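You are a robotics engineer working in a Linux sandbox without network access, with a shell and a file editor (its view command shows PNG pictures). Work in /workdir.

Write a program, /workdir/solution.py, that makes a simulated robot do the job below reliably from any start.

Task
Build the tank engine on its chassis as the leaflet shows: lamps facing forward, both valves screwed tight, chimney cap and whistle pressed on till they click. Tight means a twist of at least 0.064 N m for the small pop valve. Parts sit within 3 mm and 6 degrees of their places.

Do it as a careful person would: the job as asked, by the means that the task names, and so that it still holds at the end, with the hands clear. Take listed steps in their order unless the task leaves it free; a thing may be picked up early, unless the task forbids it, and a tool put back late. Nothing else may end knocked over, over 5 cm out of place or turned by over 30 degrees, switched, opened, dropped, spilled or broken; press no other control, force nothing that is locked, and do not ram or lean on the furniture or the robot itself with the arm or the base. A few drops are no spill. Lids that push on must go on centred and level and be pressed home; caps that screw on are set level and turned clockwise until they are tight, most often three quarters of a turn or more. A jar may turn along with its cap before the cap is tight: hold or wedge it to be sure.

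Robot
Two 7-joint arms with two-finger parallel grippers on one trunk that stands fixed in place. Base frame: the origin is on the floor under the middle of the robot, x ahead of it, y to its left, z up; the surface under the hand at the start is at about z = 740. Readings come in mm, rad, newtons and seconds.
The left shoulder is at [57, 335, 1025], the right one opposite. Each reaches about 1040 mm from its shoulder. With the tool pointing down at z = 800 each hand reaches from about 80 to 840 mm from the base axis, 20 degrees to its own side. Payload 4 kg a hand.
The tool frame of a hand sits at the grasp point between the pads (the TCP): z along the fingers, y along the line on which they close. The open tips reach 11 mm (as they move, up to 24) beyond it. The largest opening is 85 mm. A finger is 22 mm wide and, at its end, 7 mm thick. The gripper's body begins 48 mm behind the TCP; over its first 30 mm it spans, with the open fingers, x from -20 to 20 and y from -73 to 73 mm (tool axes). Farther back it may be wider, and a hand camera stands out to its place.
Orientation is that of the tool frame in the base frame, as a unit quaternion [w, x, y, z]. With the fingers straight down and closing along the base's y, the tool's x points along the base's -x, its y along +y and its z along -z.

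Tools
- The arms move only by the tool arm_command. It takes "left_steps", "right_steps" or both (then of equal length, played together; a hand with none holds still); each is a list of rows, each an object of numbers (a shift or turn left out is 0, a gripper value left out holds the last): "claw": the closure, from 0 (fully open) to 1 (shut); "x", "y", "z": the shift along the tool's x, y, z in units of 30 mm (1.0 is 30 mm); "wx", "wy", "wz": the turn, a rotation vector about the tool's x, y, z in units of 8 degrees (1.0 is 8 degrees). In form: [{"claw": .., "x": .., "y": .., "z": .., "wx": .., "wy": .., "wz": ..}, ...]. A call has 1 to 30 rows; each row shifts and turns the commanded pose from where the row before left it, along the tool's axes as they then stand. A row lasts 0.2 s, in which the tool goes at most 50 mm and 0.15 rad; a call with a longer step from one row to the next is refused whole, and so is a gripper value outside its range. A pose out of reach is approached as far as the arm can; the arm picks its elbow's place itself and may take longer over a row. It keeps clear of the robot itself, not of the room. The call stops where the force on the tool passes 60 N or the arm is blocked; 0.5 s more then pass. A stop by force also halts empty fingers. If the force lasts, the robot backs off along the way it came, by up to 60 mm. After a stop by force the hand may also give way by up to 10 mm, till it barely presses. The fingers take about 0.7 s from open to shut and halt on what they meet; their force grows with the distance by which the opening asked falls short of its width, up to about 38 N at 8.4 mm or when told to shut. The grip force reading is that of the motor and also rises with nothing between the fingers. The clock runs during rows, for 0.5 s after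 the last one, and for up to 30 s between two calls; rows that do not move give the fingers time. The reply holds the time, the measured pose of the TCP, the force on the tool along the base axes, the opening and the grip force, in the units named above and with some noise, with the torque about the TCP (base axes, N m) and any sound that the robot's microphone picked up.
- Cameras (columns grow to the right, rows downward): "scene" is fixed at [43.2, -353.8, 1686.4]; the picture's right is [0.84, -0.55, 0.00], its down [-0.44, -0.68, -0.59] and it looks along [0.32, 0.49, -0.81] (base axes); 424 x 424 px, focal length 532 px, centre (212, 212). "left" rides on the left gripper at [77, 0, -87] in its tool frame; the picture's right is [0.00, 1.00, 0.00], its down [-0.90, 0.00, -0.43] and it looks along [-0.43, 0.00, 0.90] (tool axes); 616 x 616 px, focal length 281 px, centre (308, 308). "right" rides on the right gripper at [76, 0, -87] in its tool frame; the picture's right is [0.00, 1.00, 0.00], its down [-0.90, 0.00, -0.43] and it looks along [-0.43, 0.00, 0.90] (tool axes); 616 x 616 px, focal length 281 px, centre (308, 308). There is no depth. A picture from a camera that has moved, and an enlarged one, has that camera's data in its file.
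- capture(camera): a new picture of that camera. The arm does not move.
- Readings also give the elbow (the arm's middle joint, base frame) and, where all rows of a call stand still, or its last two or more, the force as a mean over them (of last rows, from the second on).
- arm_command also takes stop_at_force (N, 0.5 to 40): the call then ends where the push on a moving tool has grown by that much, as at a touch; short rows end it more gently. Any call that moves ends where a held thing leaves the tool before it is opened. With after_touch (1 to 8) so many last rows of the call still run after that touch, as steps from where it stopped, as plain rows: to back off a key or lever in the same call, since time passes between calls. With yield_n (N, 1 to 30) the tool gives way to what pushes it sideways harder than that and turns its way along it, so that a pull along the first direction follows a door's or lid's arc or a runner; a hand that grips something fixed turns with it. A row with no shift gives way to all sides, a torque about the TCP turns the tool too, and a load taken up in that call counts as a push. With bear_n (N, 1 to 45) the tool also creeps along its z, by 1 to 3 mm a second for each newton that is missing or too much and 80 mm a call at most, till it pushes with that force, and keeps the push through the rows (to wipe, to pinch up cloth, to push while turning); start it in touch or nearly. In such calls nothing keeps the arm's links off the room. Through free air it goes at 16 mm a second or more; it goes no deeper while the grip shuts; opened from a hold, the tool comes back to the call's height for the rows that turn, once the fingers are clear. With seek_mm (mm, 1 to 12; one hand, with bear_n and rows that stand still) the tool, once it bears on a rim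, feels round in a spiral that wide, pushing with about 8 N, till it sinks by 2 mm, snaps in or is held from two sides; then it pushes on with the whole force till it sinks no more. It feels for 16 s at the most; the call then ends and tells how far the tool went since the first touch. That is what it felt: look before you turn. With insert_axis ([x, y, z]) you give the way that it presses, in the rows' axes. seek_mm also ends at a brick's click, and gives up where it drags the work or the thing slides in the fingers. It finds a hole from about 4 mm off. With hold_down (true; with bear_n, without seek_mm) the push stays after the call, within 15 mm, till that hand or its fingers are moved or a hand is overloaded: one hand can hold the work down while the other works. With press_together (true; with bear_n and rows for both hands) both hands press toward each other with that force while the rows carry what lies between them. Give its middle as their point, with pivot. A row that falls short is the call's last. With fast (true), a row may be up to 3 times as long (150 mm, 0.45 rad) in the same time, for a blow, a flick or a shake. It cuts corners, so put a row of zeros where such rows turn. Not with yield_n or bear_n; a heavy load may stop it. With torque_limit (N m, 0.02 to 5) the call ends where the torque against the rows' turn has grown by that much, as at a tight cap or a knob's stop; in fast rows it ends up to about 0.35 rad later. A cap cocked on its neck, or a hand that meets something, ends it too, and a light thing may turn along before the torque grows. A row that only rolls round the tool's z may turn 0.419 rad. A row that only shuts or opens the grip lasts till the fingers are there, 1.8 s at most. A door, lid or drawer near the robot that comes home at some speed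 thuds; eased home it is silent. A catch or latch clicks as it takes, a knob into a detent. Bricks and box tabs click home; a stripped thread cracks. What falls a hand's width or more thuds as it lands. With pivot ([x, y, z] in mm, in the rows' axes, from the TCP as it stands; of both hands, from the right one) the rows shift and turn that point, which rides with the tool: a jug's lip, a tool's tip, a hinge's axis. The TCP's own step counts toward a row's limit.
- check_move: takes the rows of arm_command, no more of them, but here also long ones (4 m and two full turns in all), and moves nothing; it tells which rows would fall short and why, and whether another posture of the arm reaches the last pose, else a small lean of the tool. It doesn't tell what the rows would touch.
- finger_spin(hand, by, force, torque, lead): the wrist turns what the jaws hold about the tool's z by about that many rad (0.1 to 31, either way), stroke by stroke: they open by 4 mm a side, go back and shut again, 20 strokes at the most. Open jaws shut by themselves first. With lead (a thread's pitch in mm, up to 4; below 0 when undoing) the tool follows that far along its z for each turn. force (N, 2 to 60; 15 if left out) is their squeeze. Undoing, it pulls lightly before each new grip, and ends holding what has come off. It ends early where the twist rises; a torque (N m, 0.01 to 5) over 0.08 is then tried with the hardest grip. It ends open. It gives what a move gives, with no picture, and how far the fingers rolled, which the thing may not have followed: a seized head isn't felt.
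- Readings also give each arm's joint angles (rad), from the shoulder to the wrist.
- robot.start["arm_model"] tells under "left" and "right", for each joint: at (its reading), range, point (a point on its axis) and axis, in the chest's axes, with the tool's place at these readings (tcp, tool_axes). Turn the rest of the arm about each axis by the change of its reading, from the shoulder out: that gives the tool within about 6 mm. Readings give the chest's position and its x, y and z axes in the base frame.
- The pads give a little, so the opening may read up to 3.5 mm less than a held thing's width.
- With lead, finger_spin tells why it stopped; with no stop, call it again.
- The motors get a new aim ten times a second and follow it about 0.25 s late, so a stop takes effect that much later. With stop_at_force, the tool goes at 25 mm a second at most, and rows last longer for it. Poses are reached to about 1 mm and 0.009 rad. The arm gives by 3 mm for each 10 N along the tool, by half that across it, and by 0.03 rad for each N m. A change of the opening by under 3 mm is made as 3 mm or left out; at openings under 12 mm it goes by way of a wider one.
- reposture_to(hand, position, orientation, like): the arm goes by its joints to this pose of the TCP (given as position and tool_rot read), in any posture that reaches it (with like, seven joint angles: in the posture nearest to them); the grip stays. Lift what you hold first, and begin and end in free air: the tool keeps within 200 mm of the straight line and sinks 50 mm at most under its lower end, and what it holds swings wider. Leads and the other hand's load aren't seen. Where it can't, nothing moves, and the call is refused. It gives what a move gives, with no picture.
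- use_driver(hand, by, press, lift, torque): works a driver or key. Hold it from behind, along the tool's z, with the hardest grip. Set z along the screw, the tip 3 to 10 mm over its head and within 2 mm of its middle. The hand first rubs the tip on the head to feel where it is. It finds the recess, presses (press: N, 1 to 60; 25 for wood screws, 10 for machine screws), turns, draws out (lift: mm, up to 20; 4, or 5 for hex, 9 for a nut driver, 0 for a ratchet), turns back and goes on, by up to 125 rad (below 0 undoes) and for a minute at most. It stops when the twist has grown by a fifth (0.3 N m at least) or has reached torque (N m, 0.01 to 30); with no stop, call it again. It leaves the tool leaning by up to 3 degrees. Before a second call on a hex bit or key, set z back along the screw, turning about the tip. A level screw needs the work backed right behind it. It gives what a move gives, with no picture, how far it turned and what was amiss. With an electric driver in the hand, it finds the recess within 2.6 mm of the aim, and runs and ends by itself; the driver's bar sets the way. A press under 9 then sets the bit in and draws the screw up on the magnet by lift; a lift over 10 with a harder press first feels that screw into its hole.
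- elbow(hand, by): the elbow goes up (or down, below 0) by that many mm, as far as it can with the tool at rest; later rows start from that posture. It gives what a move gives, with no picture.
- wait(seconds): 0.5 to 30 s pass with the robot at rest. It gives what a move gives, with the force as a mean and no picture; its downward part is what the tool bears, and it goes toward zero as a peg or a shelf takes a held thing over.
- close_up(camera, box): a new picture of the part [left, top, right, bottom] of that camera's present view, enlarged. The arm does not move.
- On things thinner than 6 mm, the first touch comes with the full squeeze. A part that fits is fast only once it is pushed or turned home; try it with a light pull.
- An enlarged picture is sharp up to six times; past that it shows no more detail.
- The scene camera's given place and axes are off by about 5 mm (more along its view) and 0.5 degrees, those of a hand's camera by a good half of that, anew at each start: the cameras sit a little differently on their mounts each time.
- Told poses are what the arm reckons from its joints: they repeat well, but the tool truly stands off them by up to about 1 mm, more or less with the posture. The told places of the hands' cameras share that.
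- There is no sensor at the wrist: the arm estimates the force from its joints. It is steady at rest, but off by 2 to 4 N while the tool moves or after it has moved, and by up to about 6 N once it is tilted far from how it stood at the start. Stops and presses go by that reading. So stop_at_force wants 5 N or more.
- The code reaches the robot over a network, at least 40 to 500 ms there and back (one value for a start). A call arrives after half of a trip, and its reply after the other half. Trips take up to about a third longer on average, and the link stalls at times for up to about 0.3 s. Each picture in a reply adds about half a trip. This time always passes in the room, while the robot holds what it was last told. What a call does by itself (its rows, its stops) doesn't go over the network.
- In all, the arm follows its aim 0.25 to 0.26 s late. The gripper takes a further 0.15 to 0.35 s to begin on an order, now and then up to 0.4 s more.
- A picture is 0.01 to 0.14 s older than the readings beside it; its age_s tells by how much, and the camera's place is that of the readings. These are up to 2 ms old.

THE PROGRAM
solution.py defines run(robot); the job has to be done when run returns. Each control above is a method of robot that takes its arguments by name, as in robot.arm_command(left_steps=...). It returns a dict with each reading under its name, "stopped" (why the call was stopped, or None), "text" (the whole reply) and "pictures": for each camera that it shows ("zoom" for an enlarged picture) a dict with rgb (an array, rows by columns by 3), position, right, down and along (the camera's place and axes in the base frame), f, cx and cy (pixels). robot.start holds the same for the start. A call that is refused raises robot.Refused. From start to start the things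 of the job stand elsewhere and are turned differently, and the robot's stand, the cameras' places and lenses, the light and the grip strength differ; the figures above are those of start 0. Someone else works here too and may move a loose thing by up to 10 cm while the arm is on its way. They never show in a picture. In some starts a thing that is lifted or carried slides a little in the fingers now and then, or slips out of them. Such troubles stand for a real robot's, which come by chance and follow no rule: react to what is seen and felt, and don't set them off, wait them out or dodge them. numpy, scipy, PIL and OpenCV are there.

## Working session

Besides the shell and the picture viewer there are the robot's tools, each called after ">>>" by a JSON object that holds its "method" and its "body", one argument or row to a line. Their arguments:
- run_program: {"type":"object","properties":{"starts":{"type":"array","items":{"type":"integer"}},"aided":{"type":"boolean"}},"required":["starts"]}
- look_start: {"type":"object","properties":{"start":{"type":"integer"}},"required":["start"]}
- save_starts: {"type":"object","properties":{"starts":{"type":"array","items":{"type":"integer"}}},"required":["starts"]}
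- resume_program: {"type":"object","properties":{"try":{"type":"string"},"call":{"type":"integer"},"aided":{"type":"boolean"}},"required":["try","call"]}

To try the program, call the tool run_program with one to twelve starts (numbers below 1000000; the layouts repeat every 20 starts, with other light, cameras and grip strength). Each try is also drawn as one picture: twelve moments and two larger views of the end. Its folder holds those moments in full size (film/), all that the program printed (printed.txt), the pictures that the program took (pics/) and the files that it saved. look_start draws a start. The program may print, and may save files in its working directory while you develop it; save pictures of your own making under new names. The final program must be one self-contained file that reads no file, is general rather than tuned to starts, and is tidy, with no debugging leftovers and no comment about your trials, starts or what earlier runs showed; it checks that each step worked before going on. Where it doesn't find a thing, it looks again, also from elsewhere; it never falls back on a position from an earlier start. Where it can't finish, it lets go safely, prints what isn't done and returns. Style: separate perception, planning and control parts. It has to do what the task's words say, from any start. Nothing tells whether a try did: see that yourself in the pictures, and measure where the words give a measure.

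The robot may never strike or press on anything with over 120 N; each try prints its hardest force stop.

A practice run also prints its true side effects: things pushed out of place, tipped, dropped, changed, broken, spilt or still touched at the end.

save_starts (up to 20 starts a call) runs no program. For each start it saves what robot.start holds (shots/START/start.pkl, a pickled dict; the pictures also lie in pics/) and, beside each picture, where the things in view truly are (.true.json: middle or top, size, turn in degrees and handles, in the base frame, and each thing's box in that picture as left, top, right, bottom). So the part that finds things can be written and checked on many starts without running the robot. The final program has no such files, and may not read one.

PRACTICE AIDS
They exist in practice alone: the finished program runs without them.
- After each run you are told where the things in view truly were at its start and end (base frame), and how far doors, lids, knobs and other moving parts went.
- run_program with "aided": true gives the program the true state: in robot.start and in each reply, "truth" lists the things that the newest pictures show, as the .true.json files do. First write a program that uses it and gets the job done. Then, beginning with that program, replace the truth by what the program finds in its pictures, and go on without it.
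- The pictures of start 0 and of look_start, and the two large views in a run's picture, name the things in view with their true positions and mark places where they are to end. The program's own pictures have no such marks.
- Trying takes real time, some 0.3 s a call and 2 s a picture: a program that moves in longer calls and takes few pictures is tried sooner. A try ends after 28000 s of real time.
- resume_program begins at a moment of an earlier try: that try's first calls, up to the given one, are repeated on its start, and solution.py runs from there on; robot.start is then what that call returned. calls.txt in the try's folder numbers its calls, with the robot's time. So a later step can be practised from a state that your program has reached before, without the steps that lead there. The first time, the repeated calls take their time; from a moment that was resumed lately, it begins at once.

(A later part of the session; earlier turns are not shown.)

```bash
cd /workdir; cat src/d_planning.py
```

```text
# ======================================================================================
# Planning
# ======================================================================================

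SHOULDERS = {'left': np.array([57.0, 335.0, 1025.0]), 'right': np.array([57.0, -335.0, 1025.0])}
UPPER_ARM, FOREARM, WRIST_TO_TCP = 421.0, 314.0, 309.4
PARKED = {'left': (-0.84, 0.3, 0, 1.39, 0, 1.45), 'right': (-0.69, 0.11, 0, 1.64, 0, 1.39)}      # the first six joints, in rad
CAMERA_SPOT = np.array([77.0, 0.0, -87.0])
PLAY = 4.0          # room at each side of a part between the fingers when they are set to take or leave it
STOPOVER_COST = 25.0
STRAY = 100.0       # how far someone else may move a loose thing
HOVER = 30.0        # a held part is measured this far above the first touch with its place


def arm_shape(side, tools):
    """For an array of tool poses: the reach to the wrist, the bend of the wrist and the roll of the last joint."""
    outward = 1 if side == 'left' else -1
    line = tools[..., :3, 3] - WRIST_TO_TCP * tools[..., :3, 2] - SHOULDERS[side]
    reach, way = np.linalg.norm(line, axis=-1), unit(line)
    along = np.minimum((reach ** 2 + UPPER_ARM ** 2 - FOREARM ** 2) / (2 * reach), UPPER_ARM - 1)
    swivel = np.radians(np.clip(14 - 0.5 * outward * np.degrees(np.arctan2(way[..., 1], way[..., 0])), 0, 45))[..., None]
    across = unit(np.cross(Z, way))
    lift = np.cos(swivel) * np.cross(way, across) + np.sin(swivel) * outward * across
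    forearm = unit(line - along[..., None] * way - np.sqrt(UPPER_ARM ** 2 - along ** 2)[..., None] * lift)
    x, y, z = np.moveaxis(np.einsum('...i,...ij->...j', forearm, tools[..., :3, :3]), -1, 0)
    return reach, np.degrees(np.arccos(np.clip(z, -1, 1))), np.degrees(np.arctan2(-y, x))


def strain(side, tools):
    """A cost for how awkward tool poses are for an arm; infinite where it surely cannot take them."""
    reach, bend, roll = arm_shape(side, tools)
    lean = np.degrees(np.arccos(np.clip(-tools[..., 2, 2], -1, 1)))
    spread = np.linalg.norm((tools[..., :3, 3] - WRIST_TO_TCP * tools[..., :3, 2] - SHOULDERS[side])[..., :2], axis=-1)
    cost = 0.15 * lean + 0.25 * np.maximum(lean - 45, 0) + 0.02 * abs(roll) + 0.5 * np.maximum(abs(roll) - 140, 0) \
        + 0.4 * np.maximum(reach - 670, 0) + 0.2 * np.maximum(350 - reach, 0) + 0.12 * np.maximum(300 - spread, 0) \
        + 1.0 * np.maximum(bend - 100, 0) + 1.0 * np.maximum(35 - bend, 0)
    return np.where((reach > 722) | (reach < 270) | (spread < 120) | (bend > 115) | (bend < 15) | (lean > 92) | (abs(roll) > 168), np.inf, cost)


class Chain:
    """The joints of an arm."""

    def __init__(self, model, chest):
        self.zero, self.limits, self.chest = np.array(model['at']), np.array(model['range']).T, chest
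        self.joints, self.tool = list(zip(np.array(model['axis']), np.array(model['point']))), pose(np.array(model['tool_axes']), model['tcp'])

    def tools(self, angles):
        """The tool's pose for each row of joint angles."""
        result = self.chest
        for (axis, point), change in zip(self.joints, (angles - self.zero).T):
            turns = np.tile(np.eye(4), (len(change), 1, 1))
            turns[:, :3, :3] = Rotation.from_rotvec(change[:, None] * unit(axis)).as_matrix()
            result = result @ shift(*point) @ turns @ shift(*-point)
        return result @ self.tool


def way_by_joints(chain, start, end, heights, points, random):
    """Joint angles, short steps apart, that lead to the end with the hand high over everything and in front of the robot."""
    ways = []
    for spread in np.linspace(0, 1, 150):
        via = np.clip((start + end) / 2 + spread * random.normal(size=7) * [0.8, 0.6, 0.8, 0.6, 1, 1, 0], *chain.limits * 0.95)
        path = np.concatenate([np.linspace(start, via, 13)[1:], np.linspace(via, end, 13)[1:]])
        tools, length = chain.tools(path), abs(via - start).max() + abs(end - via).max()
        spots = tools[:, :3, 3]
        outside = np.maximum(np.maximum((230, -800, 0) - spots, spots - (680, 850, 1550)), 0).sum(1)
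        ways.append((3 * heights.lift_for(points, tools, 70).sum() + outside.sum() + 60 * length, path, length))
    _, path, length = min(ways, key=lambda way: way[0])
    stride = 12 if length < 1 else 6 if length < 2.4 else 4 if length < 4 else 3
    return path[stride - 1::stride]


def tool_pose(position, yaw, lean=0.0):
    """The tool pointing down, turned by yaw, and leaning about its y so that the camera comes over the TCP."""
    return shift(*position) @ turn(Z, yaw) @ DOWN @ turn(Y, -lean)


def viewpoint(spot, heading, slant, distance):
    """The tool pose at which the camera is so far from a spot and looks at it along the tool, slanting toward the heading."""
    return tool_pose(spot, heading, slant) @ shift(*(-CAMERA_SPOT - Z * distance))


def blend(start, end, fractions, long_way=False):
    """Poses between two: the tool's z swings straight, while it turns about the vertical the short or the long way."""
    tilts = [rotation_vector(swing(-Z, T[:3, 2])[:3, :3]) for T in (start, end)]
    yaws = [yaw_of(swing(T[:3, 2], -Z) @ T @ DOWN) for T in (start, end)]
    change = (yaws[1] - yaws[0] + 180) % 360 - 180
    change -= 360 * np.sign(change) * long_way
    t = np.asarray(fractions, float)[:, None]
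    turns = Rotation.from_rotvec(tilts[0] * (1 - t) + tilts[1] * t) * Rotation.from_rotvec(np.radians(yaws[0] + change * t) * Z)
    return np.array([pose(R @ DOWN[:3, :3], p) for R, p in zip(turns.as_matrix(), start[:3, 3] * (1 - t) + end[:3, 3] * t)])


@lru_cache(maxsize=None)
def hand_planes(inner, outer):
    """The planes of one finger's pieces and of the hand's body, as an array of pieces by six sides by (normal, offset)."""
    pieces, planes = hand_pieces(inner, outer), []
    for skin in pieces[:3] + pieces[6:]:
        mesh = Mesh(skin)
        planes.append(np.column_stack([mesh.normals, mesh.offsets])[[0, 4, 5, 6, 7, 8]])
    return np.array(planes, np.float32)


@lru_cache(maxsize=None)
def hand_mesh(inner, outer):
    return Mesh(*hand_pieces(inner, outer))


@lru_cache(maxsize=None)
def hand_corners(width):
    """The corners of the hand as it opens from a part of this width, each with a one appended."""
    corners = hand_mesh(width, opening(width)).corners
    corners = corners[ConvexHull(corners).vertices]
    return np.column_stack([corners, np.ones(len(corners))])


def clearance(points, tool, inner, outer):
    """The room between the hand and the nearest of the points, up to 6 mm; below zero if one lies inside."""
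    local = (points - tool[:3, 3].astype(np.float32)) @ tool[:3, :3].astype(np.float32)
    local[:, 1] = abs(local[:, 1])
    local = local[(local[:, 2] < 31) & (local[:, 1] < 80) & ((abs(local[:, 0]) < 26) | (local[:, 2] < -44))]
    if not len(local):
        return 6.0
    planes = hand_planes(inner, outer)
    gaps = planes[..., :3].reshape(-1, 3) @ local.T - planes[..., 3].reshape(-1, 1)
    return min(6.0, float(gaps.reshape(len(planes), 6, -1).max(1).min()))


def cloud(bodies, centre, overhangs=True):
    """Points on the bodies round a centre, closer together near it. What lies under an overhang counts as taken."""
    points = [np.zeros((0, 3))]
    for mesh, T in bodies:
        for spacing, low, high in [(2.0, 0, 55), (5.0, 55, 330)]:
            if np.linalg.norm(apply(T, mesh.middle) - centre) < mesh.radius + high and (mesh.radius < 230 or low):
                spots, faces = mesh.surface(spacing)
                spots = apply(T, spots[mesh.normals[faces] @ T[2, :3] > -0.9])
                distance = np.linalg.norm(spots - centre, axis=1)
                points.append(spots[(distance < high) & ((distance >= low) | (mesh.radius >= 230))])
    points = np.concatenate(points)
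    if overhangs and len(points):
        cells = np.floor(points[:, :2] / 3).astype(int) @ [1, 4096]
        order = np.argsort(-points[:, 2])
        tops = points[order[np.unique(cells[order], return_index=True)[1]]]
        points = np.concatenate([points] + [tops - Z * drop for drop in (15, 30, 45, 62, 80)])
    return points[points[:, 2] > centre[2] - 70].astype(np.float32)


class Scene:
    """What stands where."""

    def __init__(self):
        self.board = self.chassis = None
        self.things = []
        self.refused = []       # (side, tool pose) that turned out to be out of reach

    def bodies(self, *without):
        return [thing.body for thing in self.things if thing not in without]

    def known(self, *without):
        return [thing for thing in [self.board] + self.things if thing and not thing.lost and thing not in without]

    def loose(self, kind):
        return [thing for thing in self.known() if thing.kind is kind and thing.seat is None]

    def missing(self):
        kinds = [thing.kind for thing in self.known()]
        return [kind for kind in (CHASSIS,) + LOOSE_KINDS for _ in range(kind.count - kinds.count(kind))]

    def note(self, found):
        """Takes in a thing that has been found. It stands for the nearest lost one of its kind, if there is any."""
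        lost = [thing for thing in self.things if thing.kind is found.kind and thing.lost]
        thing = min(lost, key=lambda thing: np.linalg.norm(thing.middle - found.middle), default=found)
        self.things += [] if lost else [found]
        self.shift(thing, found.pose)
        thing.lost = False
        for seat in LEAFLET:
            if seat.kind is thing.kind and self.holder(seat.on) and not self.holder(seat.name) \
                    and any(is_at(seat.kind, thing.pose, shift(z=up) @ self.place_of(seat)) for up in (0, seat.drop)):
                self.put(thing, seat)

    def put(self, thing, seat):
        thing.pose = nearest_match(thing.kind, thing.pose, self.place_of(seat))
        thing.seat, thing.fast = seat, seat.joint == 'loose'

    def lose(self, thing):
        """Notes that a thing is not where it was thought to be, and with it whatever was put on it."""
        for other in self.things:
            if other.seat and thing is not self.chassis and self.holder(other.seat.on) is thing:
                self.lose(other)
        thing.lost, thing.fallen, thing.seat, thing.fast = True, thing.fallen or bool(thing.seat), None, False

    def shift(self, thing, T):
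        """Gives a thing a new pose; what is seated on it goes along."""
        change, thing.pose = T @ inverse(thing.pose), T
        for other in self.things:
            if other.seat and self.holder(other.seat.on) is thing:
                self.shift(other, change @ other.pose)

    def holder(self, name):
        """The thing that has been put on the seat of this name."""
        return self.chassis if name == 'chassis' else next((t for t in self.things if t.seat and t.seat.name == name), None)

    def place_of(self, seat):
        return self.holder(seat.on).pose @ shift(*seat.at)

    def inset(self, points):
        """How far points lie inside the board's outline."""
        if self.board is None:
            return np.full(points.shape[:-1], np.inf)
        local = (points[..., :2] - self.board.pose[:2, 3]) @ self.board.pose[:2, :2]
        return (BOARD.mesh.high[:2] - abs(local)).min(-1)

    def ground(self, points):
        return np.where(self.inset(points) > 0, BOARD_TOP, TABLE_TOP)

    def rim(self):
        """Points along the board's upper edge."""
        corners = apply(self.board.pose, rectangle(*BOARD.mesh.high))
        return np.concatenate([np.linspace(a, b, 400) for a, b in zip(corners, np.roll(corners, 1, 0))])

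    def heights(self, *without, margin=0):
        return HeightMap(self, self.bodies(*without), margin)

    def wary_heights(self, *without):
        """The heights with room for each loose thing to have been moved."""
        heights = self.heights(*without, margin=8)
        loose = [thing for kind in LOOSE_KINDS for thing in self.loose(kind) if thing not in without]
        for thing in loose:
            near = np.linalg.norm(heights.spots() - thing.middle[:2], axis=-1) < thing.kind.mesh.radius + STRAY
            heights.cells[near] = np.maximum(heights.cells[near], apply(thing.pose, thing.kind.mesh.corners)[:, 2].max())
        return heights


class HeightMap:
    """The height of whatever stands at or near each spot. Well off the board there are other people's things."""
    CELL, CORNER, SHAPE = 4.0, np.array([-200.0, -900.0]), (330, 480)

    def __init__(self, scene, bodies, margin):
        spots = self.spots()
        if scene.board is None:
            self.cells = np.full(self.SHAPE, TABLE_TOP + 200, np.float32)
        else:
            beyond = abs(spots[..., 1] - scene.board.pose[1, 3]) - BOARD.mesh.high[1]
            self.cells = (scene.ground(spots) + np.where(beyond > 75, 80, 0)).astype(np.float32)
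        for mesh, T in bodies:
            points = apply(T, mesh.surface(4.0)[0])
            np.maximum.at(self.cells, self.index(points), points[:, 2])
        size = 2 * round(margin / self.CELL) + 3
        self.cells = cv2.dilate(self.cells, cv2.getStructuringElement(cv2.MORPH_ELLIPSE, (size, size)))

    def spots(self):
        return self.CORNER + self.CELL * (np.moveaxis(np.indices(self.SHAPE), 0, -1) + 0.5)

    def index(self, points):
        cells = np.clip((points[..., :2] - self.CORNER) / self.CELL, 0, np.array(self.SHAPE) - 1).astype(int)
        return cells[..., 0], cells[..., 1]

    def at(self, points):
        return self.cells[self.index(points)]

    def lift_for(self, points, tools, room):
        """How far each tool pose must rise for the points, given in the tool frame, to pass with so much room."""
        placed = np.einsum('nij,mj->nmi', tools[:, :3, :3], points) + tools[:, None, :3, 3]
        return np.maximum((self.at(placed) + room - placed[..., 2]).max(1), 0)


def hand_points(gap):
    return hand_mesh(round(gap), round(gap)).surface(14.0)[0]


def route(side, start, end, roll, heights, points):
    """Ways for the tool from start to end, as lists of legs: straight up, across over everything, straight down.

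    The way on which the last joint, now at `roll`, keeps further from its stops comes first.
    """
    ways = []
    for long_way in (False, True):
        fractions = np.linspace(0, 1, 41)
        path = blend(start, end, fractions, long_way)
        lifts = heights.lift_for(points, path, 16)
        level = path[:, 2, 3] + lifts
        top = level.argmax()
        level = np.concatenate([np.maximum.accumulate(level[:top]), np.maximum.accumulate(level[top:][::-1])[::-1]])
        sloped = np.maximum(level[None] - 0.7 * np.linalg.norm(path[:, None, :2, 3] - path[None, :, :2, 3], axis=2), 0)
        path[:, 2, 3] = sloped.max(1)
        rolls = np.unwrap(arm_shape(side, path)[2], period=360)
        rolls += 360 * round((roll - rolls[0]) / 360)
        ways.append((abs(rolls[-1]), [[path[0]], list(path[1:]), [end]]))
    return [legs for _, legs in sorted(ways, key=lambda way: way[0])]


Grips = namedtuple('Grips', 'poses widths costs')


@lru_cache(maxsize=None)
def grips(kind):
    """The ways to hold a part, as tool poses in its frame, with a cost for how poorly each holds."""
    found, heft = [], max(0.3, kind.mesh.radius / 120)
    for pinch in kind.pinches:
        axis, half = np.eye(3)[pinch.axis], np.array(pinch.half, float) * (1 - np.eye(3)[pinch.axis])
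        ticks = [np.linspace(-h, h, int(min(h * 1.4, 40)) * 2 + 1) for h in half]
        patch = np.stack(np.meshgrid(*ticks), -1).reshape(-1, 3) + pinch.middle
        size = min(2 * np.linalg.norm(half), 16)
        signs = (1, -1) if kind.folds == 1 or pinch.axis == 2 else (1,)
        leans = [0] if kind.folds == 0 and pinch.axis == 2 else range(0, 360, 15)
        for sign, lean in itertools.product(signs, leans):
            z = apply(turn(axis, lean), X if pinch.axis == 2 else -Z)
            axes = np.column_stack([np.cross(sign * axis, z), sign * axis, z])
            flat = (patch - pinch.middle) @ axes
            span = flat[:, 0].max() + 8
            for aside in np.linspace(-span, span, 2 * min(int(span / 2.5), 9) + 1):
                column = np.flatnonzero(abs(flat[:, 0] - aside) <= 10.5)
                for bite in (3, 4.5, 6, 7, 8, 10, 12.5, 15, 18, 22, 27) if len(column) else ():
                    tip = flat[column, 2].min() + bite
                    held = column[flat[column, 2] <= tip]
                    inset = np.minimum(tip - flat[held, 2], 11 - abs(flat[held, 0] - aside)).max()
                    extent = np.linalg.norm(np.ptp(flat[held], axis=0))
                    lever = (patch[held].mean(0) - kind.mesh.middle) * [1, 1, 0.15]
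                    cost = pinch.penalty + 0.9 * max(size - extent, 0) + 1.4 * max(7 - inset, 0) ** 2 + heft * np.linalg.norm(lever) \
                        + 0.1 * abs(bite - 15) + 0.2 * max(abs(aside) - span + 16, 0) * (abs(aside) > 1)
                    origin = pinch.middle + axes @ [aside, 0, tip - finger_tip(pinch.width)]
                    if inset >= 2.5:
                        found.append((pose(axes, origin), round(pinch.width, 1), cost))
    return Grips(*map(np.array, zip(*found)))


def spins(kind, step=15):
    """The turns about its z after which a part is as it was."""
    return np.array([turn(Z, angle) for angle in range(0, 360, 360 // kind.folds if kind.folds else step)])


def nearest_match(kind, T, place):
    """The pose that is as good as the place for this kind of part and needs the least turn from T."""
    if kind.folds == 0:
        return pose(swing(T[:3, 2], place[:3, 2])[:3, :3] @ T[:3, :3], place[:3, 3])
    return max(place @ spins(kind), key=lambda match: np.trace(match[:3, :3].T @ T[:3, :3]))


def close(T, other, shift_limit, turn_limit):
    error = difference(T, other)
    return np.linalg.norm(error[:3]) < shift_limit and math.degrees(np.linalg.norm(error[3:])) < turn_limit


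def is_at(kind, T, place, shift_limit=3.0, turn_limit=5.0):
    return close(T, nearest_match(kind, T, place), shift_limit, turn_limit)


def opening(width, play=PLAY):
    return min(round(width + 2 * play, 1), FULL_GAP)


Hold = namedtuple('Hold', 'cost tool play')


class Site:
    """A pose at which a thing is to be taken or left, with what is in the hand's way there."""

    def __init__(self, scene, thing, T, ignored=()):
        self.scene, self.thing, self.kind, self.ignored = scene, thing, thing.kind, ignored
        self.pose, self.poses = T, T @ spins(thing.kind)
        self.centre = apply(T, self.kind.mesh.middle)
        self.floors = {}

    @cached_property
    def others(self):
        rim = self.scene.rim()
        return np.concatenate([cloud(self.scene.bodies(self.thing, *self.ignored), self.centre),
                               rim[np.linalg.norm(rim - self.centre, axis=1) < 200].astype(np.float32)])

    @cached_property
    def own(self):
        return [cloud([(self.kind.mesh, self.pose)], self.centre, overhangs) for overhangs in (False, True)]

    def floor_costs(self, side):
        """For each grip and each turn of the part, the share of the cost that is quick to reckon."""
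        if side not in self.floors:
            options = grips(self.kind)
            upward = np.einsum('sj,gjk->gsk', self.poses[:, 2], options.poses)
            lowest = np.zeros(upward.shape[:2])
            for width in np.unique(options.widths):
                rows = options.widths == width
                lowest[rows] = (upward[rows] @ hand_corners(width).T).min(-1)
            ground = TABLE_TOP if self.scene.inset(self.centre) < 50 else BOARD_TOP
            rows, columns = np.nonzero((upward[..., 2] < 0.035) & (lowest > ground + 0.9))
            tools = self.poses[columns] @ options.poses[rows]
            slant = np.degrees(np.arccos(tools[:, 2, :3] @ unit(CAMERA_SPOT - 20 * Z)))
            costs = strain(side, tools) + 0.7 * np.maximum(slant - 58, 0)
            for other_side, tool in self.scene.refused:
                if other_side == side and np.linalg.norm(tool[:3, 3] - self.centre) < self.kind.mesh.radius + 30:
                    costs[np.einsum('nij,ij->n', tools[:, :3, :3], tool[:3, :3]) > 2.8] = np.inf
            self.floors[side] = np.full(lowest.shape, np.inf)
            self.floors[side][rows, columns] = costs
        return self.floors[side]

    def blind(self, tool):
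        """Whether something stands between the camera, raised for a look, and the part's foot."""
        eye, foot = apply(tool, CAMERA_SPOT) + Z * (HOVER + 8), self.centre - Z * 0.2 * self.kind.mesh.high[2]
        way, offsets = unit(eye - foot), self.others[::3] - foot
        along = offsets @ way
        beside = np.linalg.norm(offsets - along[:, None] * way, axis=1)
        return bool(((beside < 5) & (along > self.kind.mesh.radius * 0.7) & (along < np.linalg.norm(eye - foot))
                     & (np.linalg.norm(offsets[:, :2], axis=1) > 14)).any())

    def headroom(self, tool, width):
        """The room between the hand and the board or the table."""
        corners = hand_corners(width) @ tool[:3].T
        return (corners[:, 2] - self.scene.ground(corners)).min()

    def best_hold(self, grip, width, floor, limit=np.inf):
        """The cheapest turn of the part for this grip, or None."""
        best = None
        for index in np.argsort(floor):
            if floor[index] >= limit:
                break
            tool = self.poses[index] @ grip
            headroom = self.headroom(tool, width)
            for play, extra in [(PLAY, 0), (2.5, 4)] if headroom > 0.9 else ():
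                room = clearance(self.others, tool, width, opening(width, play))
                cost = floor[index] + extra + 3.5 * max(4.5 - room, 0) ** 1.5 + 3 * max(2.5 - headroom, 0)
                if room > 0.7 and cost < limit and clearance(self.own[1], tool, *[opening(width, play)] * 2) > 0.7:
                    cost += 12 * self.blind(tool)
                    if cost < limit:
                        best, limit = Hold(cost, tool, play), cost
                if room > 3 or room < -2:
                    break
        return best

    def fits(self, grip, width):
        """Whether the shut fingers meet the part with their pads alone."""
        return clearance(self.own[0], self.pose @ grip, width + 1.5, width + 1.5) > -0.1


Move = namedtuple('Move', 'cost thing side width take leave target')


def lower_bounds(source, target, side):
    return grips(source.kind).costs + source.floor_costs(side).min(1) + target.floor_costs(side).min(1)


def best_move(source, target, limit=150.0, budget=1200):
    """The cheapest way for one of the arms to take a part at one site and leave it at another, or None."""
    options, best = grips(source.kind), None
    queue = [(bound, side, i) for side in SHOULDERS for i, bound in enumerate(lower_bounds(source, target, side)) if bound < limit]
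    queue.sort()
    thinned = queue[:budget // 2] + queue[budget // 2::max(1, 2 * len(queue) // budget)]
    for bound, side, i in thinned:
        if bound >= limit - 1:
            break
        grip, width = options.poses[i], options.widths[i]
        here, there = source.floor_costs(side)[i], target.floor_costs(side)[i]
        take = source.best_hold(grip, width, here, limit - options.costs[i] - there.min())
        leave = take and source.fits(grip, width) and target.best_hold(grip, width, there, limit - options.costs[i] - take.cost)
        if leave:
            limit = options.costs[i] + take.cost + leave.cost
            best = Move(limit, source.thing, side, width, take, leave, target)
    return best


def free_spots(scene, thing, count=3):
    """Roomy spots on the board, well apart, that are not far from the thing or from the engine."""
    heights = scene.heights(thing)
    spots = heights.spots()
    room = cv2.distanceTransform((heights.cells < BOARD_TOP + 1).astype(np.uint8), cv2.DIST_L2, 5) * heights.CELL
    radius = np.linalg.norm(thing.kind.mesh.high[:2] - thing.kind.mesh.middle[:2])
    worth = np.minimum(room - radius, 60) - 0.03 * (np.linalg.norm(spots - thing.middle[:2], axis=-1)
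                                                    + np.linalg.norm(spots - scene.chassis.middle[:2], axis=-1))
    worth[(room < radius + 8) | (scene.inset(spots) < radius + 25)] = -np.inf
    result = []
    while len(result) < count and np.isfinite(worth.max()):
        result.append(spots[np.unravel_index(worth.argmax(), worth.shape)])
        worth[np.linalg.norm(spots - result[-1], axis=-1) < 90] = -np.inf
    return result


def stopovers(scene, thing):
    """Sites at which a thing could be set down on its way: upright, or lying as it does or on another side."""
    kind = thing.kind
    upright = kind.standing and thing.pose[2, 2] > 0.8
    for spot in free_spots(scene, thing):
        for R in [np.eye(3)] if upright else rests(kind):
            if R[2, 2] > -0.5:
                T = pose(R, -R @ kind.mesh.middle)
                T[2, 3] -= footing(kind, T)
                span = 360 if R[2, 2] < 0.5 else 360 // kind.folds if kind.folds else 1
                for yaw in range(0, span, 45):
                    yield Site(scene, thing, shift(*spot, BOARD_TOP) @ turn(Z, yaw) @ T)


def next_move(scene, seat):
    """What to do next toward filling a seat: a move there, or to a stopover, or of a neighbour that is in the way."""
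    best, limit = None, 150.0
    pairs = [(Site(scene, thing, thing.pose), Site(scene, thing, shift(z=seat.drop) @ scene.place_of(seat)))
             for thing in scene.loose(seat.kind)]
    for source, target in pairs:
        move = best_move(source, target, limit)
        if move:
            best, limit = move, move.cost
    for source, target in pairs if limit > STOPOVER_COST + 20 else ():
        bounds = [(sum(min(lower_bounds(a, b, side).min() for side in SHOULDERS) for a, b in [(source, site), (site, target)]), site)
                  for site in stopovers(scene, source.thing)]
        for bound, site in sorted(bounds, key=lambda pair: pair[0])[:8]:
            toll = STOPOVER_COST * (1 + source.thing.stopovers)
            second = bound + toll < limit and best_move(site, target, limit - toll, 400)
            first = second and best_move(source, site, limit - toll - second.cost, 800)
            if first:
                best, limit = first, first.cost + second.cost + toll
    return best
```

View /workdir/view/a.png

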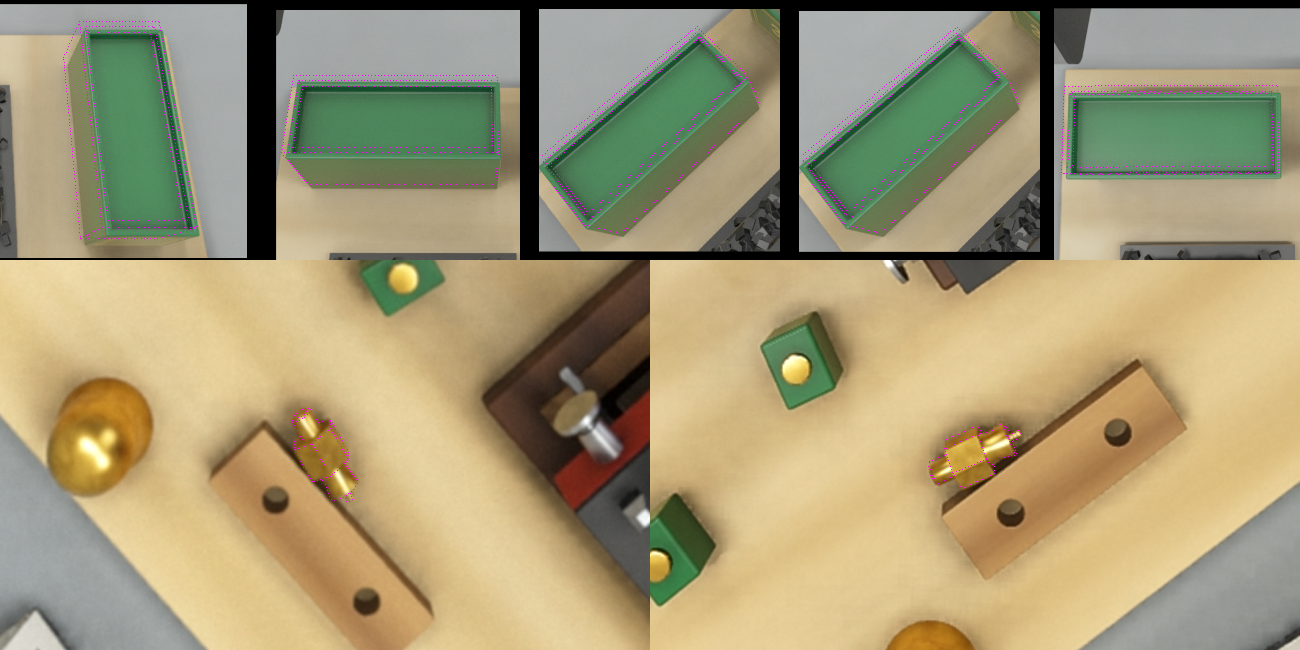

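```bash
cd /workdir; cat src/f_job.py
```

```text
# ======================================================================================
# The job
# ======================================================================================

SNUG = 0.09         # the twist in N m at which spinning a valve down ends
CLICK_FORCE = 40.0
STAGE_TRIES = 24


def corners_of(thing):
    return apply(thing.pose, thing.kind.mesh.corners)


class Scout:
    """Takes the cameras round and keeps the scene up to date."""

    def __init__(self, rig):
        self.rig, self.scene = rig, rig.scene
        self.rounds = 0
        self.followed = Counter()       # how many leads to each kind have been looked at closely
        self.unsure = []        # spots that need a new look

    def view(self, spot, half, distance=300.0, slant=0.0, headings=range(0, 360, 30)):
        """A view of what is within `half` of the spot, from the easiest heading, as a list of one, or of none if no arm gets there."""
        tools = np.array([viewpoint(spot, heading, slant, distance) for heading in headings])
        tools[:, 2, 3] += self.scene.heights(margin=2).lift_for(hand_points(FULL_GAP), tools, 20)
        arm = self.rig.take_up(tools, FULL_GAP)
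        return [arm.look(half and spot + rectangle(half, half, 0, half), 0)] if arm else []

    def circle(self, spot, half, distance):
        """Views of a spot from three sides, other ones each time."""
        self.rounds += 1
        return [view for k in range(3) for view in
                self.view(spot, half, distance, -22, 43 * self.rounds + 120 * k + np.array([0, -20, 20, -40, 40]))]

    def close_views(self, thing):
        return self.circle(thing.middle, thing.kind.mesh.radius + 35, 185 + 1.3 * thing.kind.mesh.radius)

    def sweep(self, zone, slant):
        """Views that cover a zone (x0, y0, x1, y1) and overlap by half."""
        xs, ys = (np.linspace(low + 100, high - 100, math.ceil((high - low - 200) / step) + 1)
                  for low, high, step in zip(zone[:2], zone[2:], (195, 135)))
        return [view for k, y in enumerate(ys) for x in xs[::(-1) ** k]
                for view in self.view(np.array([x, y, BOARD_TOP]), 140, slant=slant)]

    def find_bench(self):
        """Finds the board, the chassis on it and the leaflet behind, and calibrates the cameras."""
        scene, views, leaflet = self.scene, [], None
        for spots in ([(450, 450), (450, 200), (450, -50)], [(350, -300), (560, 50), (560, 350), (350, 600)]):
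            for spot in spots:
                views += self.view(np.array([*spot, TABLE_TOP]), None, 430, headings=(60, 90, 120, 240, 270, 300))
            scene.board = find_sheet(BOARD, views, (), (480, 120), (200, 330))
            if scene.board:
                centre = scene.board.pose[:2, 3]
                find_things(scene, views, [] if scene.things else [CHASSIS], np.concatenate([centre - (100, 220), centre + (100, 220)]), bar=0.65)
                leaflet = find_sheet(CARD, views, scene.bodies(), centre + (240, 0), (77, 220))
                if leaflet and scene.things:
                    break
        if not scene.things:
            raise Setback('the chassis was not found')
        scene.chassis = scene.things[0]
        scene.things += [leaflet] if leaflet else []
        for k, arm in enumerate(sorted(self.rig.arms.values(), key=lambda arm: arm.parked)):
            self.calibrate(arm, k == 0)
            for view in views:
                if view.tints is arm.camera.tints:
                    view.set_mount(arm.mount)
        scene.board.pose = fit_sheet(BOARD, scene.board.pose, views, scene.bodies()).pose

    def calibrate(self, arm, first):
        """Finds how the camera sits on the hand from four views of the chassis. The second arm adopts the first one's frame."""
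        chassis, views, front = self.scene.chassis, [], (110, 0, FOOTPLATE)
        spot = apply(chassis.pose, front)
        tools = np.array([tool_pose(spot + Z * 75, yaw) for yaw in range(0, 360, 10)])
        rolls = arm_shape(arm.side, tools)[2]
        self.rig.claim(arm)
        for k, roll in enumerate(np.copysign(1, arm.roll) * np.array([135, 45, -45, -135])):
            with contextlib.suppress(OutOfReach):
                self.rig.travel(arm, raised(tools[np.argmin(abs(rolls - roll))], 70 * (k % 2)), FULL_GAP)
                views.append(arm.look(spot + rectangle(70, 70, 0, 70), 0))
        if len(views) > 1:
            level = shift(*chassis.pose[:2, 3], BOARD_TOP) @ turn(Z, yaw_of(chassis.pose))
            known = looseness(level, (6, 6, 0.4), (0.15, 0.15, 2))
            seen = fit(CHASSIS.mesh, level, views, known, (), (9, 7, 5, 3, 2, 1.2), mount=np.eye(4)).pose
            if first:
                chassis.pose = seen
            arm.offset, arm.mount = apply(chassis.pose, front) - apply(seen, front), views[0].mount
            arm.aim = shift(*arm.offset) @ arm.aim

    def search(self, views, zone, tumbled):
        """Looks in the views for what is missing, and follows the leads with close views."""
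        scene, followed = self.scene, []
        self.doubt(views)
        for lead in find_things(scene, views, scene.missing(), zone, tumbled):
            kind, spot = lead.thing.kind, lead.thing.middle
            before = [np.linalg.norm(other.middle - spot) for other in followed if other.kind is kind]
            if kind in scene.missing() and len(before) < 3 and min(before, default=np.inf) > 25:
                followed.append(lead.thing)
                bar = max(0.72 - 0.03 * self.followed[kind], 0.62)
                find_things(scene, self.close_views(lead.thing), [kind], square(spot, 20 + kind.mesh.radius), tumbled, bar)
                self.followed[kind] += 1

    def survey(self, needed):
        """Sweeps the board, then again from other sides and further out, until none of the needed kinds is missing."""
        scene = self.scene
        for margin, slant in [(28, 0), (28, -20), (120, 12)]:
            half = BOARD.mesh.high[:2] + margin
            zone = np.concatenate([scene.board.pose[:2, 3] - half, scene.board.pose[:2, 3] + half])
            self.search(self.sweep(zone, slant), zone, slant != 0 or any(thing.lost for thing in scene.things))
            if not set(needed) & set(scene.missing()):
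                break

    def doubt(self, views):
        """Marks as lost the things that the views should show but do not, and the parts that have left their seats."""
        scene = self.scene
        evidence = [Evidence(view, scene.known()) for view in views]
        for thing in scene.known(scene.board):
            inside = [item for item in evidence if item.view.within(item.view.project(thing.middle)[0], 15)]
            if thing.seat:
                self.audit(thing, inside)
            elif inside and thing.kind is not CARD and not thing.lost:
                known = looseness(thing.pose, 1.2, 1.5, pivot=thing.middle)
                found = fit(thing.kind.mesh, thing.pose, [item.view for item in inside], known, scene.bodies(thing), (2.5, 1.5))
                if found.shown > 60 and presence(thing.kind, found, inside) < (0.8 if 35 < thing.kind.mesh.radius < 150 else 0.58):
                    scene.lose(thing)

    def recheck(self, spot):
        """Looks round a spot and finds anew whatever is no longer where it was."""
        self.search(self.circle(np.array([*spot[:2], BOARD_TOP + 20]), 160, 330), square(spot, 150), True)

    def confirm(self, thing, views, again=False):
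        """Measures a loose thing closely, or makes sure again that it has not moved. It is lost if the views do not show it."""
        scene, kind = self.scene, thing.kind
        evidence = [Evidence(view, scene.known(thing)) for view in views]
        sighting = sighted(kind, thing.pose, evidence, scene, rough=False)
        if not again or sighting.merit < 0.85:
            sighting = max(sighting, sighted(kind, thing.pose, evidence, scene), key=lambda rival: rival.merit + 0.05 * (rival is sighting))
            sighting = best_reading(sighting, evidence, scene, thing.fallen, 0.06)
        if sighting.merit < 0.6 or sighting.merit < 1 and any(rival.merit > sighting.merit + 0.25 for rival in nearby(thing, evidence, scene)):
            scene.lose(thing)
            raise Setback(f'the {kind.name} is not where it was', thing.middle)
        T = sighting.thing.pose
        known = lying_loose(kind, T, 1.5, levelled(kind, T, scene) is not None)
        thing.pose = fit(kind.mesh, T, views, known, scene.bodies(thing), (1.5, 1)).pose

    def gauge(self, arm, view):
        """Measures how the held thing sits in the fingers.

        One picture tells little about distance. So the thing keeps its expected height, unless it is seen to have slid or swung.
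        """
        load, tool = arm.load, arm.tool
        kind, held, others, pads = load.thing.kind, tool @ load.expected, self.scene.bodies(load.thing), apply(tool, [0, 0, 15])

        def fitted(T, shifts, swings, reaches):
            known = looseness(T, shifts, 1e3, pivot=pads) + looseness(T, (1e3, 0.4, 1e3), (0.7, swings, 0.7), tool[:3, :3], pads)
            return fit(kind.mesh, T, [view], with_symmetry(kind, T, known), others, reaches)

        best = still = fitted(held, (0.4, 0.4, 0.15), 2.5, (3, 2, 1))
        shifted = np.linalg.norm(apply(still.pose @ inverse(held), pads) - pads) > 1.6
        if shifted or still.support < 0.55:
            for drop, angle in itertools.product((0, 6), (0, -14, 14)):
                found = fitted(shift(*pads - Z * drop) @ turn(tool[:3, 1], angle) @ shift(*-pads) @ held, (1, 1, 3), 5, (6, 3, 2, 1))
                margin = 0.04 if best is not still else -0.03 if shifted else 0.1
                best = found if found.support > best.support + margin and found.shown > 0.6 * still.shown else best
        load.thing.pose, load.pose = best.pose, inverse(tool) @ best.pose
        load.expected = load.expected if best is still else load.pose

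    def seen_place(self, seat, views):
        """Where the views show a seat to be, and whether its part is gone. The scene follows an engine that has slid."""
        scene, base = self.scene, self.scene.holder(seat.on)
        known = looseness(base.pose, (2, 2, 0.2), (0.1, 0.1, 0.4), pivot=scene.place_of(seat)[:3, 3])
        found = fit(base.kind.mesh, base.pose, views, with_symmetry(base.kind, base.pose, known), scene.bodies(base), (3, 2, 1))
        slid = (apply(found.pose, seat.at) - apply(base.pose, seat.at)) * [1, 1, 0]
        if found.shown > 100 and found.support > 0.45 and np.linalg.norm(slid) > 1.5:
            scene.shift(scene.chassis, shift(*slid - unit(slid)) @ scene.chassis.pose)
        return found.pose @ shift(*seat.at), found.shown > 80 and found.support < 0.22

    def line_up(self, arm, seat):
        """Measures the held part and its place in one picture; gives the tool pose at which the two meet."""
        thing, place = arm.load.thing, self.scene.place_of(seat)
        thing.pose = arm.tool @ arm.load.pose
        view = arm.look(np.concatenate([corners_of(thing), apply(place, thing.kind.mesh.corners * [1, 1, 0])]), 20)
        self.gauge(arm, view)
        place, gone = self.seen_place(seat, [view])
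        if gone:
            raise Setback(f'the {seat.on} is not as it should be', place[:3, 3])
        return nearest_match(thing.kind, thing.pose, place) @ inverse(arm.load.pose)

    def measure(self, thing, views, place):
        """Fits a part that stands on or over its place on the engine."""
        kind, fits = thing.kind, []
        for angle in (0, 30) if kind is VALVE else (0,):
            T = nearest_match(kind, thing.pose, place) @ turn(Z, angle)
            known = looseness(T, (1, 1, 3), (2, 2, 20 if kind is VALVE else 3), pivot=apply(T, kind.mesh.middle))
            fits.append(fit(kind.mesh, T, views, with_symmetry(kind, T, known), self.scene.bodies(thing), (4, 2.5, 1.5)))
        return max(fits, key=lambda found: found.support)

    def astray(self, thing, evidence):
        """Whether the pictures show enough of a part's seat to tell that it is not on it."""
        views, seat = [item.view for item in evidence], thing.seat
        place = self.seen_place(seat, views)[0]
        found = self.measure(thing, views, raised(place, 0 if thing.fast else 2))
        place = raised(place, 0 if thing.fast else np.clip(found.pose[2, 3] - place[2, 3], 0, seat.drop or 2))
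        return found.shown > 60 and (presence(thing.kind, found, evidence) < 0.6 or not is_at(thing.kind, found.pose, place, 4, 5.5))

    def audit(self, thing, evidence):
        """Makes sure that a part sits on its seat. Where the pictures speak against it, close views decide."""
        scene = self.scene
        if evidence and self.astray(thing, evidence):
            if self.astray(thing, [Evidence(view, scene.known()) for view in self.close_views(thing)]):
                print(f'The {thing.seat.name} is not on its seat.')
                scene.lose(thing)
                self.unsure.append(thing.middle)

    def verify(self, arm, thing):
        self.audit(thing, [Evidence(arm.look(corners_of(thing), 25), self.scene.known())])

    def inspect(self):
        """Looks the engine over from all sides."""
        for x in (110, -100):
            self.doubt(self.circle(apply(self.scene.chassis.pose, (x, 0, FOOTPLATE + 40)), 125, 300))


class Builder:
    """Works through the leaflet."""

    def __init__(self, robot):
        self.scene = Scene()
        self.rig = Rig(robot, self.scene)
        self.scout = Scout(self.rig)
        self.surveyed = self.inspected = False

    def take(self, arm, move):
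        """Looks at a loose part from just above, lowers the fingers round it, looks again and grips it."""
        rig, thing, planned = self.rig, move.thing, move.thing.pose
        grip, gap, name = inverse(planned) @ move.take.tool, opening(move.width, move.take.play), thing.kind.name
        rig.travel(arm, rig.above(arm, move.take.tool, 45, gap), gap)
        self.scout.confirm(thing, [arm.look(corners_of(thing), 20)])
        if not is_at(thing.kind, thing.pose, planned, 4, 7):
            raise Setback(f'the {name} lies otherwise than it seemed')
        planned = nearest_match(thing.kind, planned, thing.pose)
        if arm.sink(planned @ grip) and arm.tool[2, 3] > (planned @ grip)[2, 3] + 1.5:
            raise Setback(f'the fingers met something on their way to the {name}', thing.middle)
        self.scout.confirm(thing, [arm.look(corners_of(thing), 20)], again=True)
        if not is_at(thing.kind, thing.pose, planned, 3, 5):
            raise Setback(f'the {name} has moved', thing.middle)
        offset = difference(inverse(arm.tool) @ nearest_match(thing.kind, planned, thing.pose) @ grip, np.eye(4))
        arm.set_gap(move.width - SQUEEZE)
        if not -5.5 < arm.gap - move.width < 2.5:
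            arm.set_gap(gap)
            raise Setback(f'the fingers did not close on the {name}', thing.middle)
        held = nudged(np.eye(4), offset * [1, 0, 1, 0, 1, 0]) @ inverse(grip)
        arm.load = Load(thing, held, held, move.width, thing.pose)

    def release(self, arm, play):
        load, arm.load = arm.load, None
        arm.set_gap(opening(load.width, play))
        self.rig.withdraw(arm)

    def set_down(self, arm, target, play):
        """Lowers the held part at a free place until it touches, and lets go."""
        thing = arm.load.thing
        self.rig.carry(arm, self.rig.above(arm, target @ inverse(arm.load.pose), 15))
        thing.pose = arm.tool @ arm.load.pose
        self.scout.gauge(arm, arm.look(corners_of(thing)))
        goal = nearest_match(thing.kind, thing.pose, target) @ inverse(arm.load.pose)
        arm.sink(raised(goal, 4), 9, 7)
        thing.pose = arm.tool @ arm.load.pose
        self.release(arm, play)

    def insert(self, arm, seat, goal):
        """Lowers the held part into its seat and tells whether it has gone in.

        Where it meets the rim, it tries a little nearer and farther as the camera sees it, which is where the eye errs most.
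        """
        allowed = seat.depth - 1.7 if seat.joint == 'screw' else min(max(3.5, seat.drop + 1.2), seat.depth - 2)
        slack = 5 + (seat.depth + 2 if seat.joint == 'screw' else allowed)
        away, gap = unit(goal[:3, :3] @ (20 * Z - CAMERA_SPOT) * [1, 1, 0]), arm.gap
        if seat.berth:
            arm.sink(shift(*seat.berth * self.scene.chassis.pose[:3, 0]) @ raised(goal, seat.depth + 9))
        for step in (0, -1.2, 1.2):
            arm.sink(shift(*step * away + Z * (seat.depth + 3)) @ goal, seat.depth + 8, slack)
            short = arm.tool[2, 3] - goal[2, 3]
            print('  PUT', seat.name, (arm.tool[:3, 3] - goal[:3, 3]).round(1))
            if short < allowed:
                return True
            if short > seat.depth + 4 or abs(arm.gap - gap) > 1:
                break
            away *= np.copysign(1, short - seat.depth + 0.5) if step == 0 else 1
            arm.move([raised(arm.aim, seat.depth + 13 - short)])
        return False

    def put(self, arm, seat, move):
        """Lines the held part up with its seat, lowers it until it is felt to be in, and lets go."""
        rig, thing, goal = self.rig, arm.load.thing, move.leave.tool
        for _ in range(3):
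            for _ in range(3):
                rig.carry(arm, rig.above(arm, goal, seat.depth + HOVER))
                planned, goal = goal, self.scout.line_up(arm, seat)
                if clearance(move.target.others, raised(goal, seat.drop), move.width, opening(move.width, move.leave.play)) < -1.5:
                    raise Setback(f'the {thing.kind.name} has shifted in the fingers')
                if close(goal, planned, 5, 4):
                    break
            if self.insert(arm, seat, goal):
                self.scene.put(thing, seat)
                self.release(arm, move.leave.play)
                return self.scout.verify(arm, thing)
        thing.fallen = True
        raise Setback(f'the {seat.name} does not go into its place', goal[:3, 3])

    def over(self, thing, height, gap):
        """Brings a hand over a part on the engine, its fingers across the engine and their tips so high over the seat."""
        place = self.scene.place_of(thing.seat)
        spot, yaw = place[:3, 3] + Z * (height + finger_tip(gap)), yaw_of(self.scene.chassis.pose)
        arm = self.rig.take_up([tool_pose(spot, yaw + angle) for angle in (0, 180)], gap)
        if not arm:
            raise Setback(f'no arm gets to the {thing.seat.name}')
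        return arm

    def sight(self, arm, thing):
        """The pose of a part on the engine that is under the hand."""
        found = self.scout.measure(thing, [arm.look(corners_of(thing), 15)], thing.pose)
        if found.support < 0.35:
            self.scene.lose(thing)
            raise Setback(f'the {thing.kind.name} is not on its seat', thing.middle)
        return found.pose

    def tighten(self, thing):
        """Spins a valve down onto its seat, then turns it with the hardest grip until it stays behind the hand."""
        arm, floor = self.over(thing, 55, opening(VALVE_FLATS, 5)), self.scene.place_of(thing.seat)[2, 3]
        thing.pose = self.sight(arm, thing)
        height = floor + 13.5 + finger_tip(VALVE_FLATS)
        if arm.sink(tool_pose([*thing.pose[:2, 3], height], yaw_of(arm.aim @ DOWN))):
            raise Setback('the fingers met something on their way to the valve', thing.middle)
        for _ in range(5):
            seated = arm.spin(31, SNUG, 1.0)
            grip = tool_pose([*thing.pose[:2, 3], height], yaw_of(arm.aim @ DOWN))
            arm.move([grip @ turn(Z, angle) for angle in np.linspace(0, np.clip(arm.roll, -120, 0) - arm.roll, 4)])
            thing.pose = self.sight(arm, thing)
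            print('  SPIN', seated, round(thing.pose[2, 3] - floor, 1))
            if seated and thing.pose[2, 3] < floor + 2.2:
                break
        else:
            self.scene.lose(thing)
            raise Setback('the valve does not go down', thing.middle)
        yaw = yaw_of(arm.aim @ DOWN)
        arm.move([tool_pose([*thing.pose[:2, 3], height], yaw + (yaw_of(thing.pose) - yaw) % 60 - 30)])
        arm.set_gap(VALVE_FLATS - SQUEEZE)
        lags = []
        while len(lags) < 16 and not thing.fast:
            thing.pose = self.sight(arm, thing)
            lags.append(yaw_of(thing.pose) - yaw_of(arm.tool @ DOWN))
            thing.fast = (lags[-1] - lags[0] + 30) % 60 - 30 > 2.5
            if not thing.fast:
                arm.send([arm.aim @ turn(Z, 3.5)])
        print('  LAGS', ((np.array(lags) - lags[0] + 30) % 60 - 30).round(1), arm.gap)
        arm.set_gap(opening(VALVE_FLATS, 5))
        self.rig.withdraw(arm)

    def press(self, thing):
        """Presses a part home with the shut fingertips."""
        crown, link = CROWNS[thing.kind], self.rig.link
        arm = self.over(thing, crown + 48, 45)
        thing.pose = self.sight(arm, thing)
        arm.set_gap(0)
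        home, clicks = self.scene.place_of(thing.seat)[2, 3] + crown + finger_tip(0), link.clicks
        arm.sink(pose(arm.aim[:3, :3], [*thing.pose[:2, 3], home + 8]), 13, 10)
        short = arm.bear(CLICK_FORCE) - home
        thing.presses += abs(short) < 2.8
        thing.fast = abs(short) < 2.8 and (link.clicks > clicks or thing.presses > 1)
        print('  PRESS', thing.fast, link.clicks - clicks, round(short, 1))
        arm.set_gap(45)
        self.scout.verify(arm, thing)

    def advance(self, seat):
        """Takes one step toward having a part fast on this seat."""
        scene, rig, self.inspected = self.scene, self.rig, False
        if scene.holder(seat.name):
            return (self.tighten if seat.joint == 'screw' else self.press)(scene.holder(seat.name))
        if scene.chassis.lost or not scene.loose(seat.kind):
            return self.scout.survey([CHASSIS, seat.kind])
        move = next_move(scene, seat)
        if not move:
            raise Setback(f'no grip is free for the {seat.name}', scene.loose(seat.kind)[0].middle)
        arm = rig.arms[move.side]
        rig.claim(arm)
        rig.rehearse(arm, move.take.tool, move.leave.tool)
        self.take(arm, move)
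        if np.allclose(move.target.pose, raised(scene.place_of(seat), seat.drop)):
            return self.put(arm, seat, move)
        move.thing.stopovers += 1
        self.set_down(arm, move.target.pose, move.leave.play)

    def put_back(self):
        for arm in self.rig.arms.values():
            if arm.load:
                self.set_down(arm, arm.load.source, PLAY)

    def undone(self):
        return [seat for seat in LEAFLET if not (self.scene.holder(seat.name) and self.scene.holder(seat.name).fast)]

    def step(self):
        """Does what is due next."""
        scout = self.scout
        self.put_back()
        if not self.scene.chassis:
            scout.find_bench()
        elif not self.surveyed:
            self.surveyed = True
            scout.survey(LOOSE_KINDS)
        elif scout.unsure:
            scout.recheck(scout.unsure.pop())
        elif self.undone():
            self.advance(self.undone()[0])
        else:
            scout.inspect()
            self.inspected = True

    def build(self):
        """Goes on until the engine is built and looked over, or until one stage has used up its tries."""
        tries = Counter()
        while self.undone() or not self.inspected:
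            stage = self.undone()[0].name if self.undone() else 'last look'
            tries[stage] += 1
            if tries[stage] > (STAGE_TRIES if self.scene.chassis else 3):
                break
            try:
                self.step()
            except Setback as setback:
                print(f'{stage}: {setback}')
                self.scout.unsure += [] if setback.spot is None else [setback.spot]

    def leave(self):
        """Lets go of anything still held and takes the hands away."""
        with contextlib.suppress(Setback):
            self.put_back()
        for arm in self.rig.arms.values():
            with contextlib.suppress(Setback):
                self.rig.park(arm)


def run(robot):
    builder = Builder(robot)
    try:
        builder.build()
    finally:
        builder.leave()
    undone = ', '.join(seat.name for seat in builder.undone())
    print(f'Not done: {undone}.' if undone else 'The engine is built.')
```

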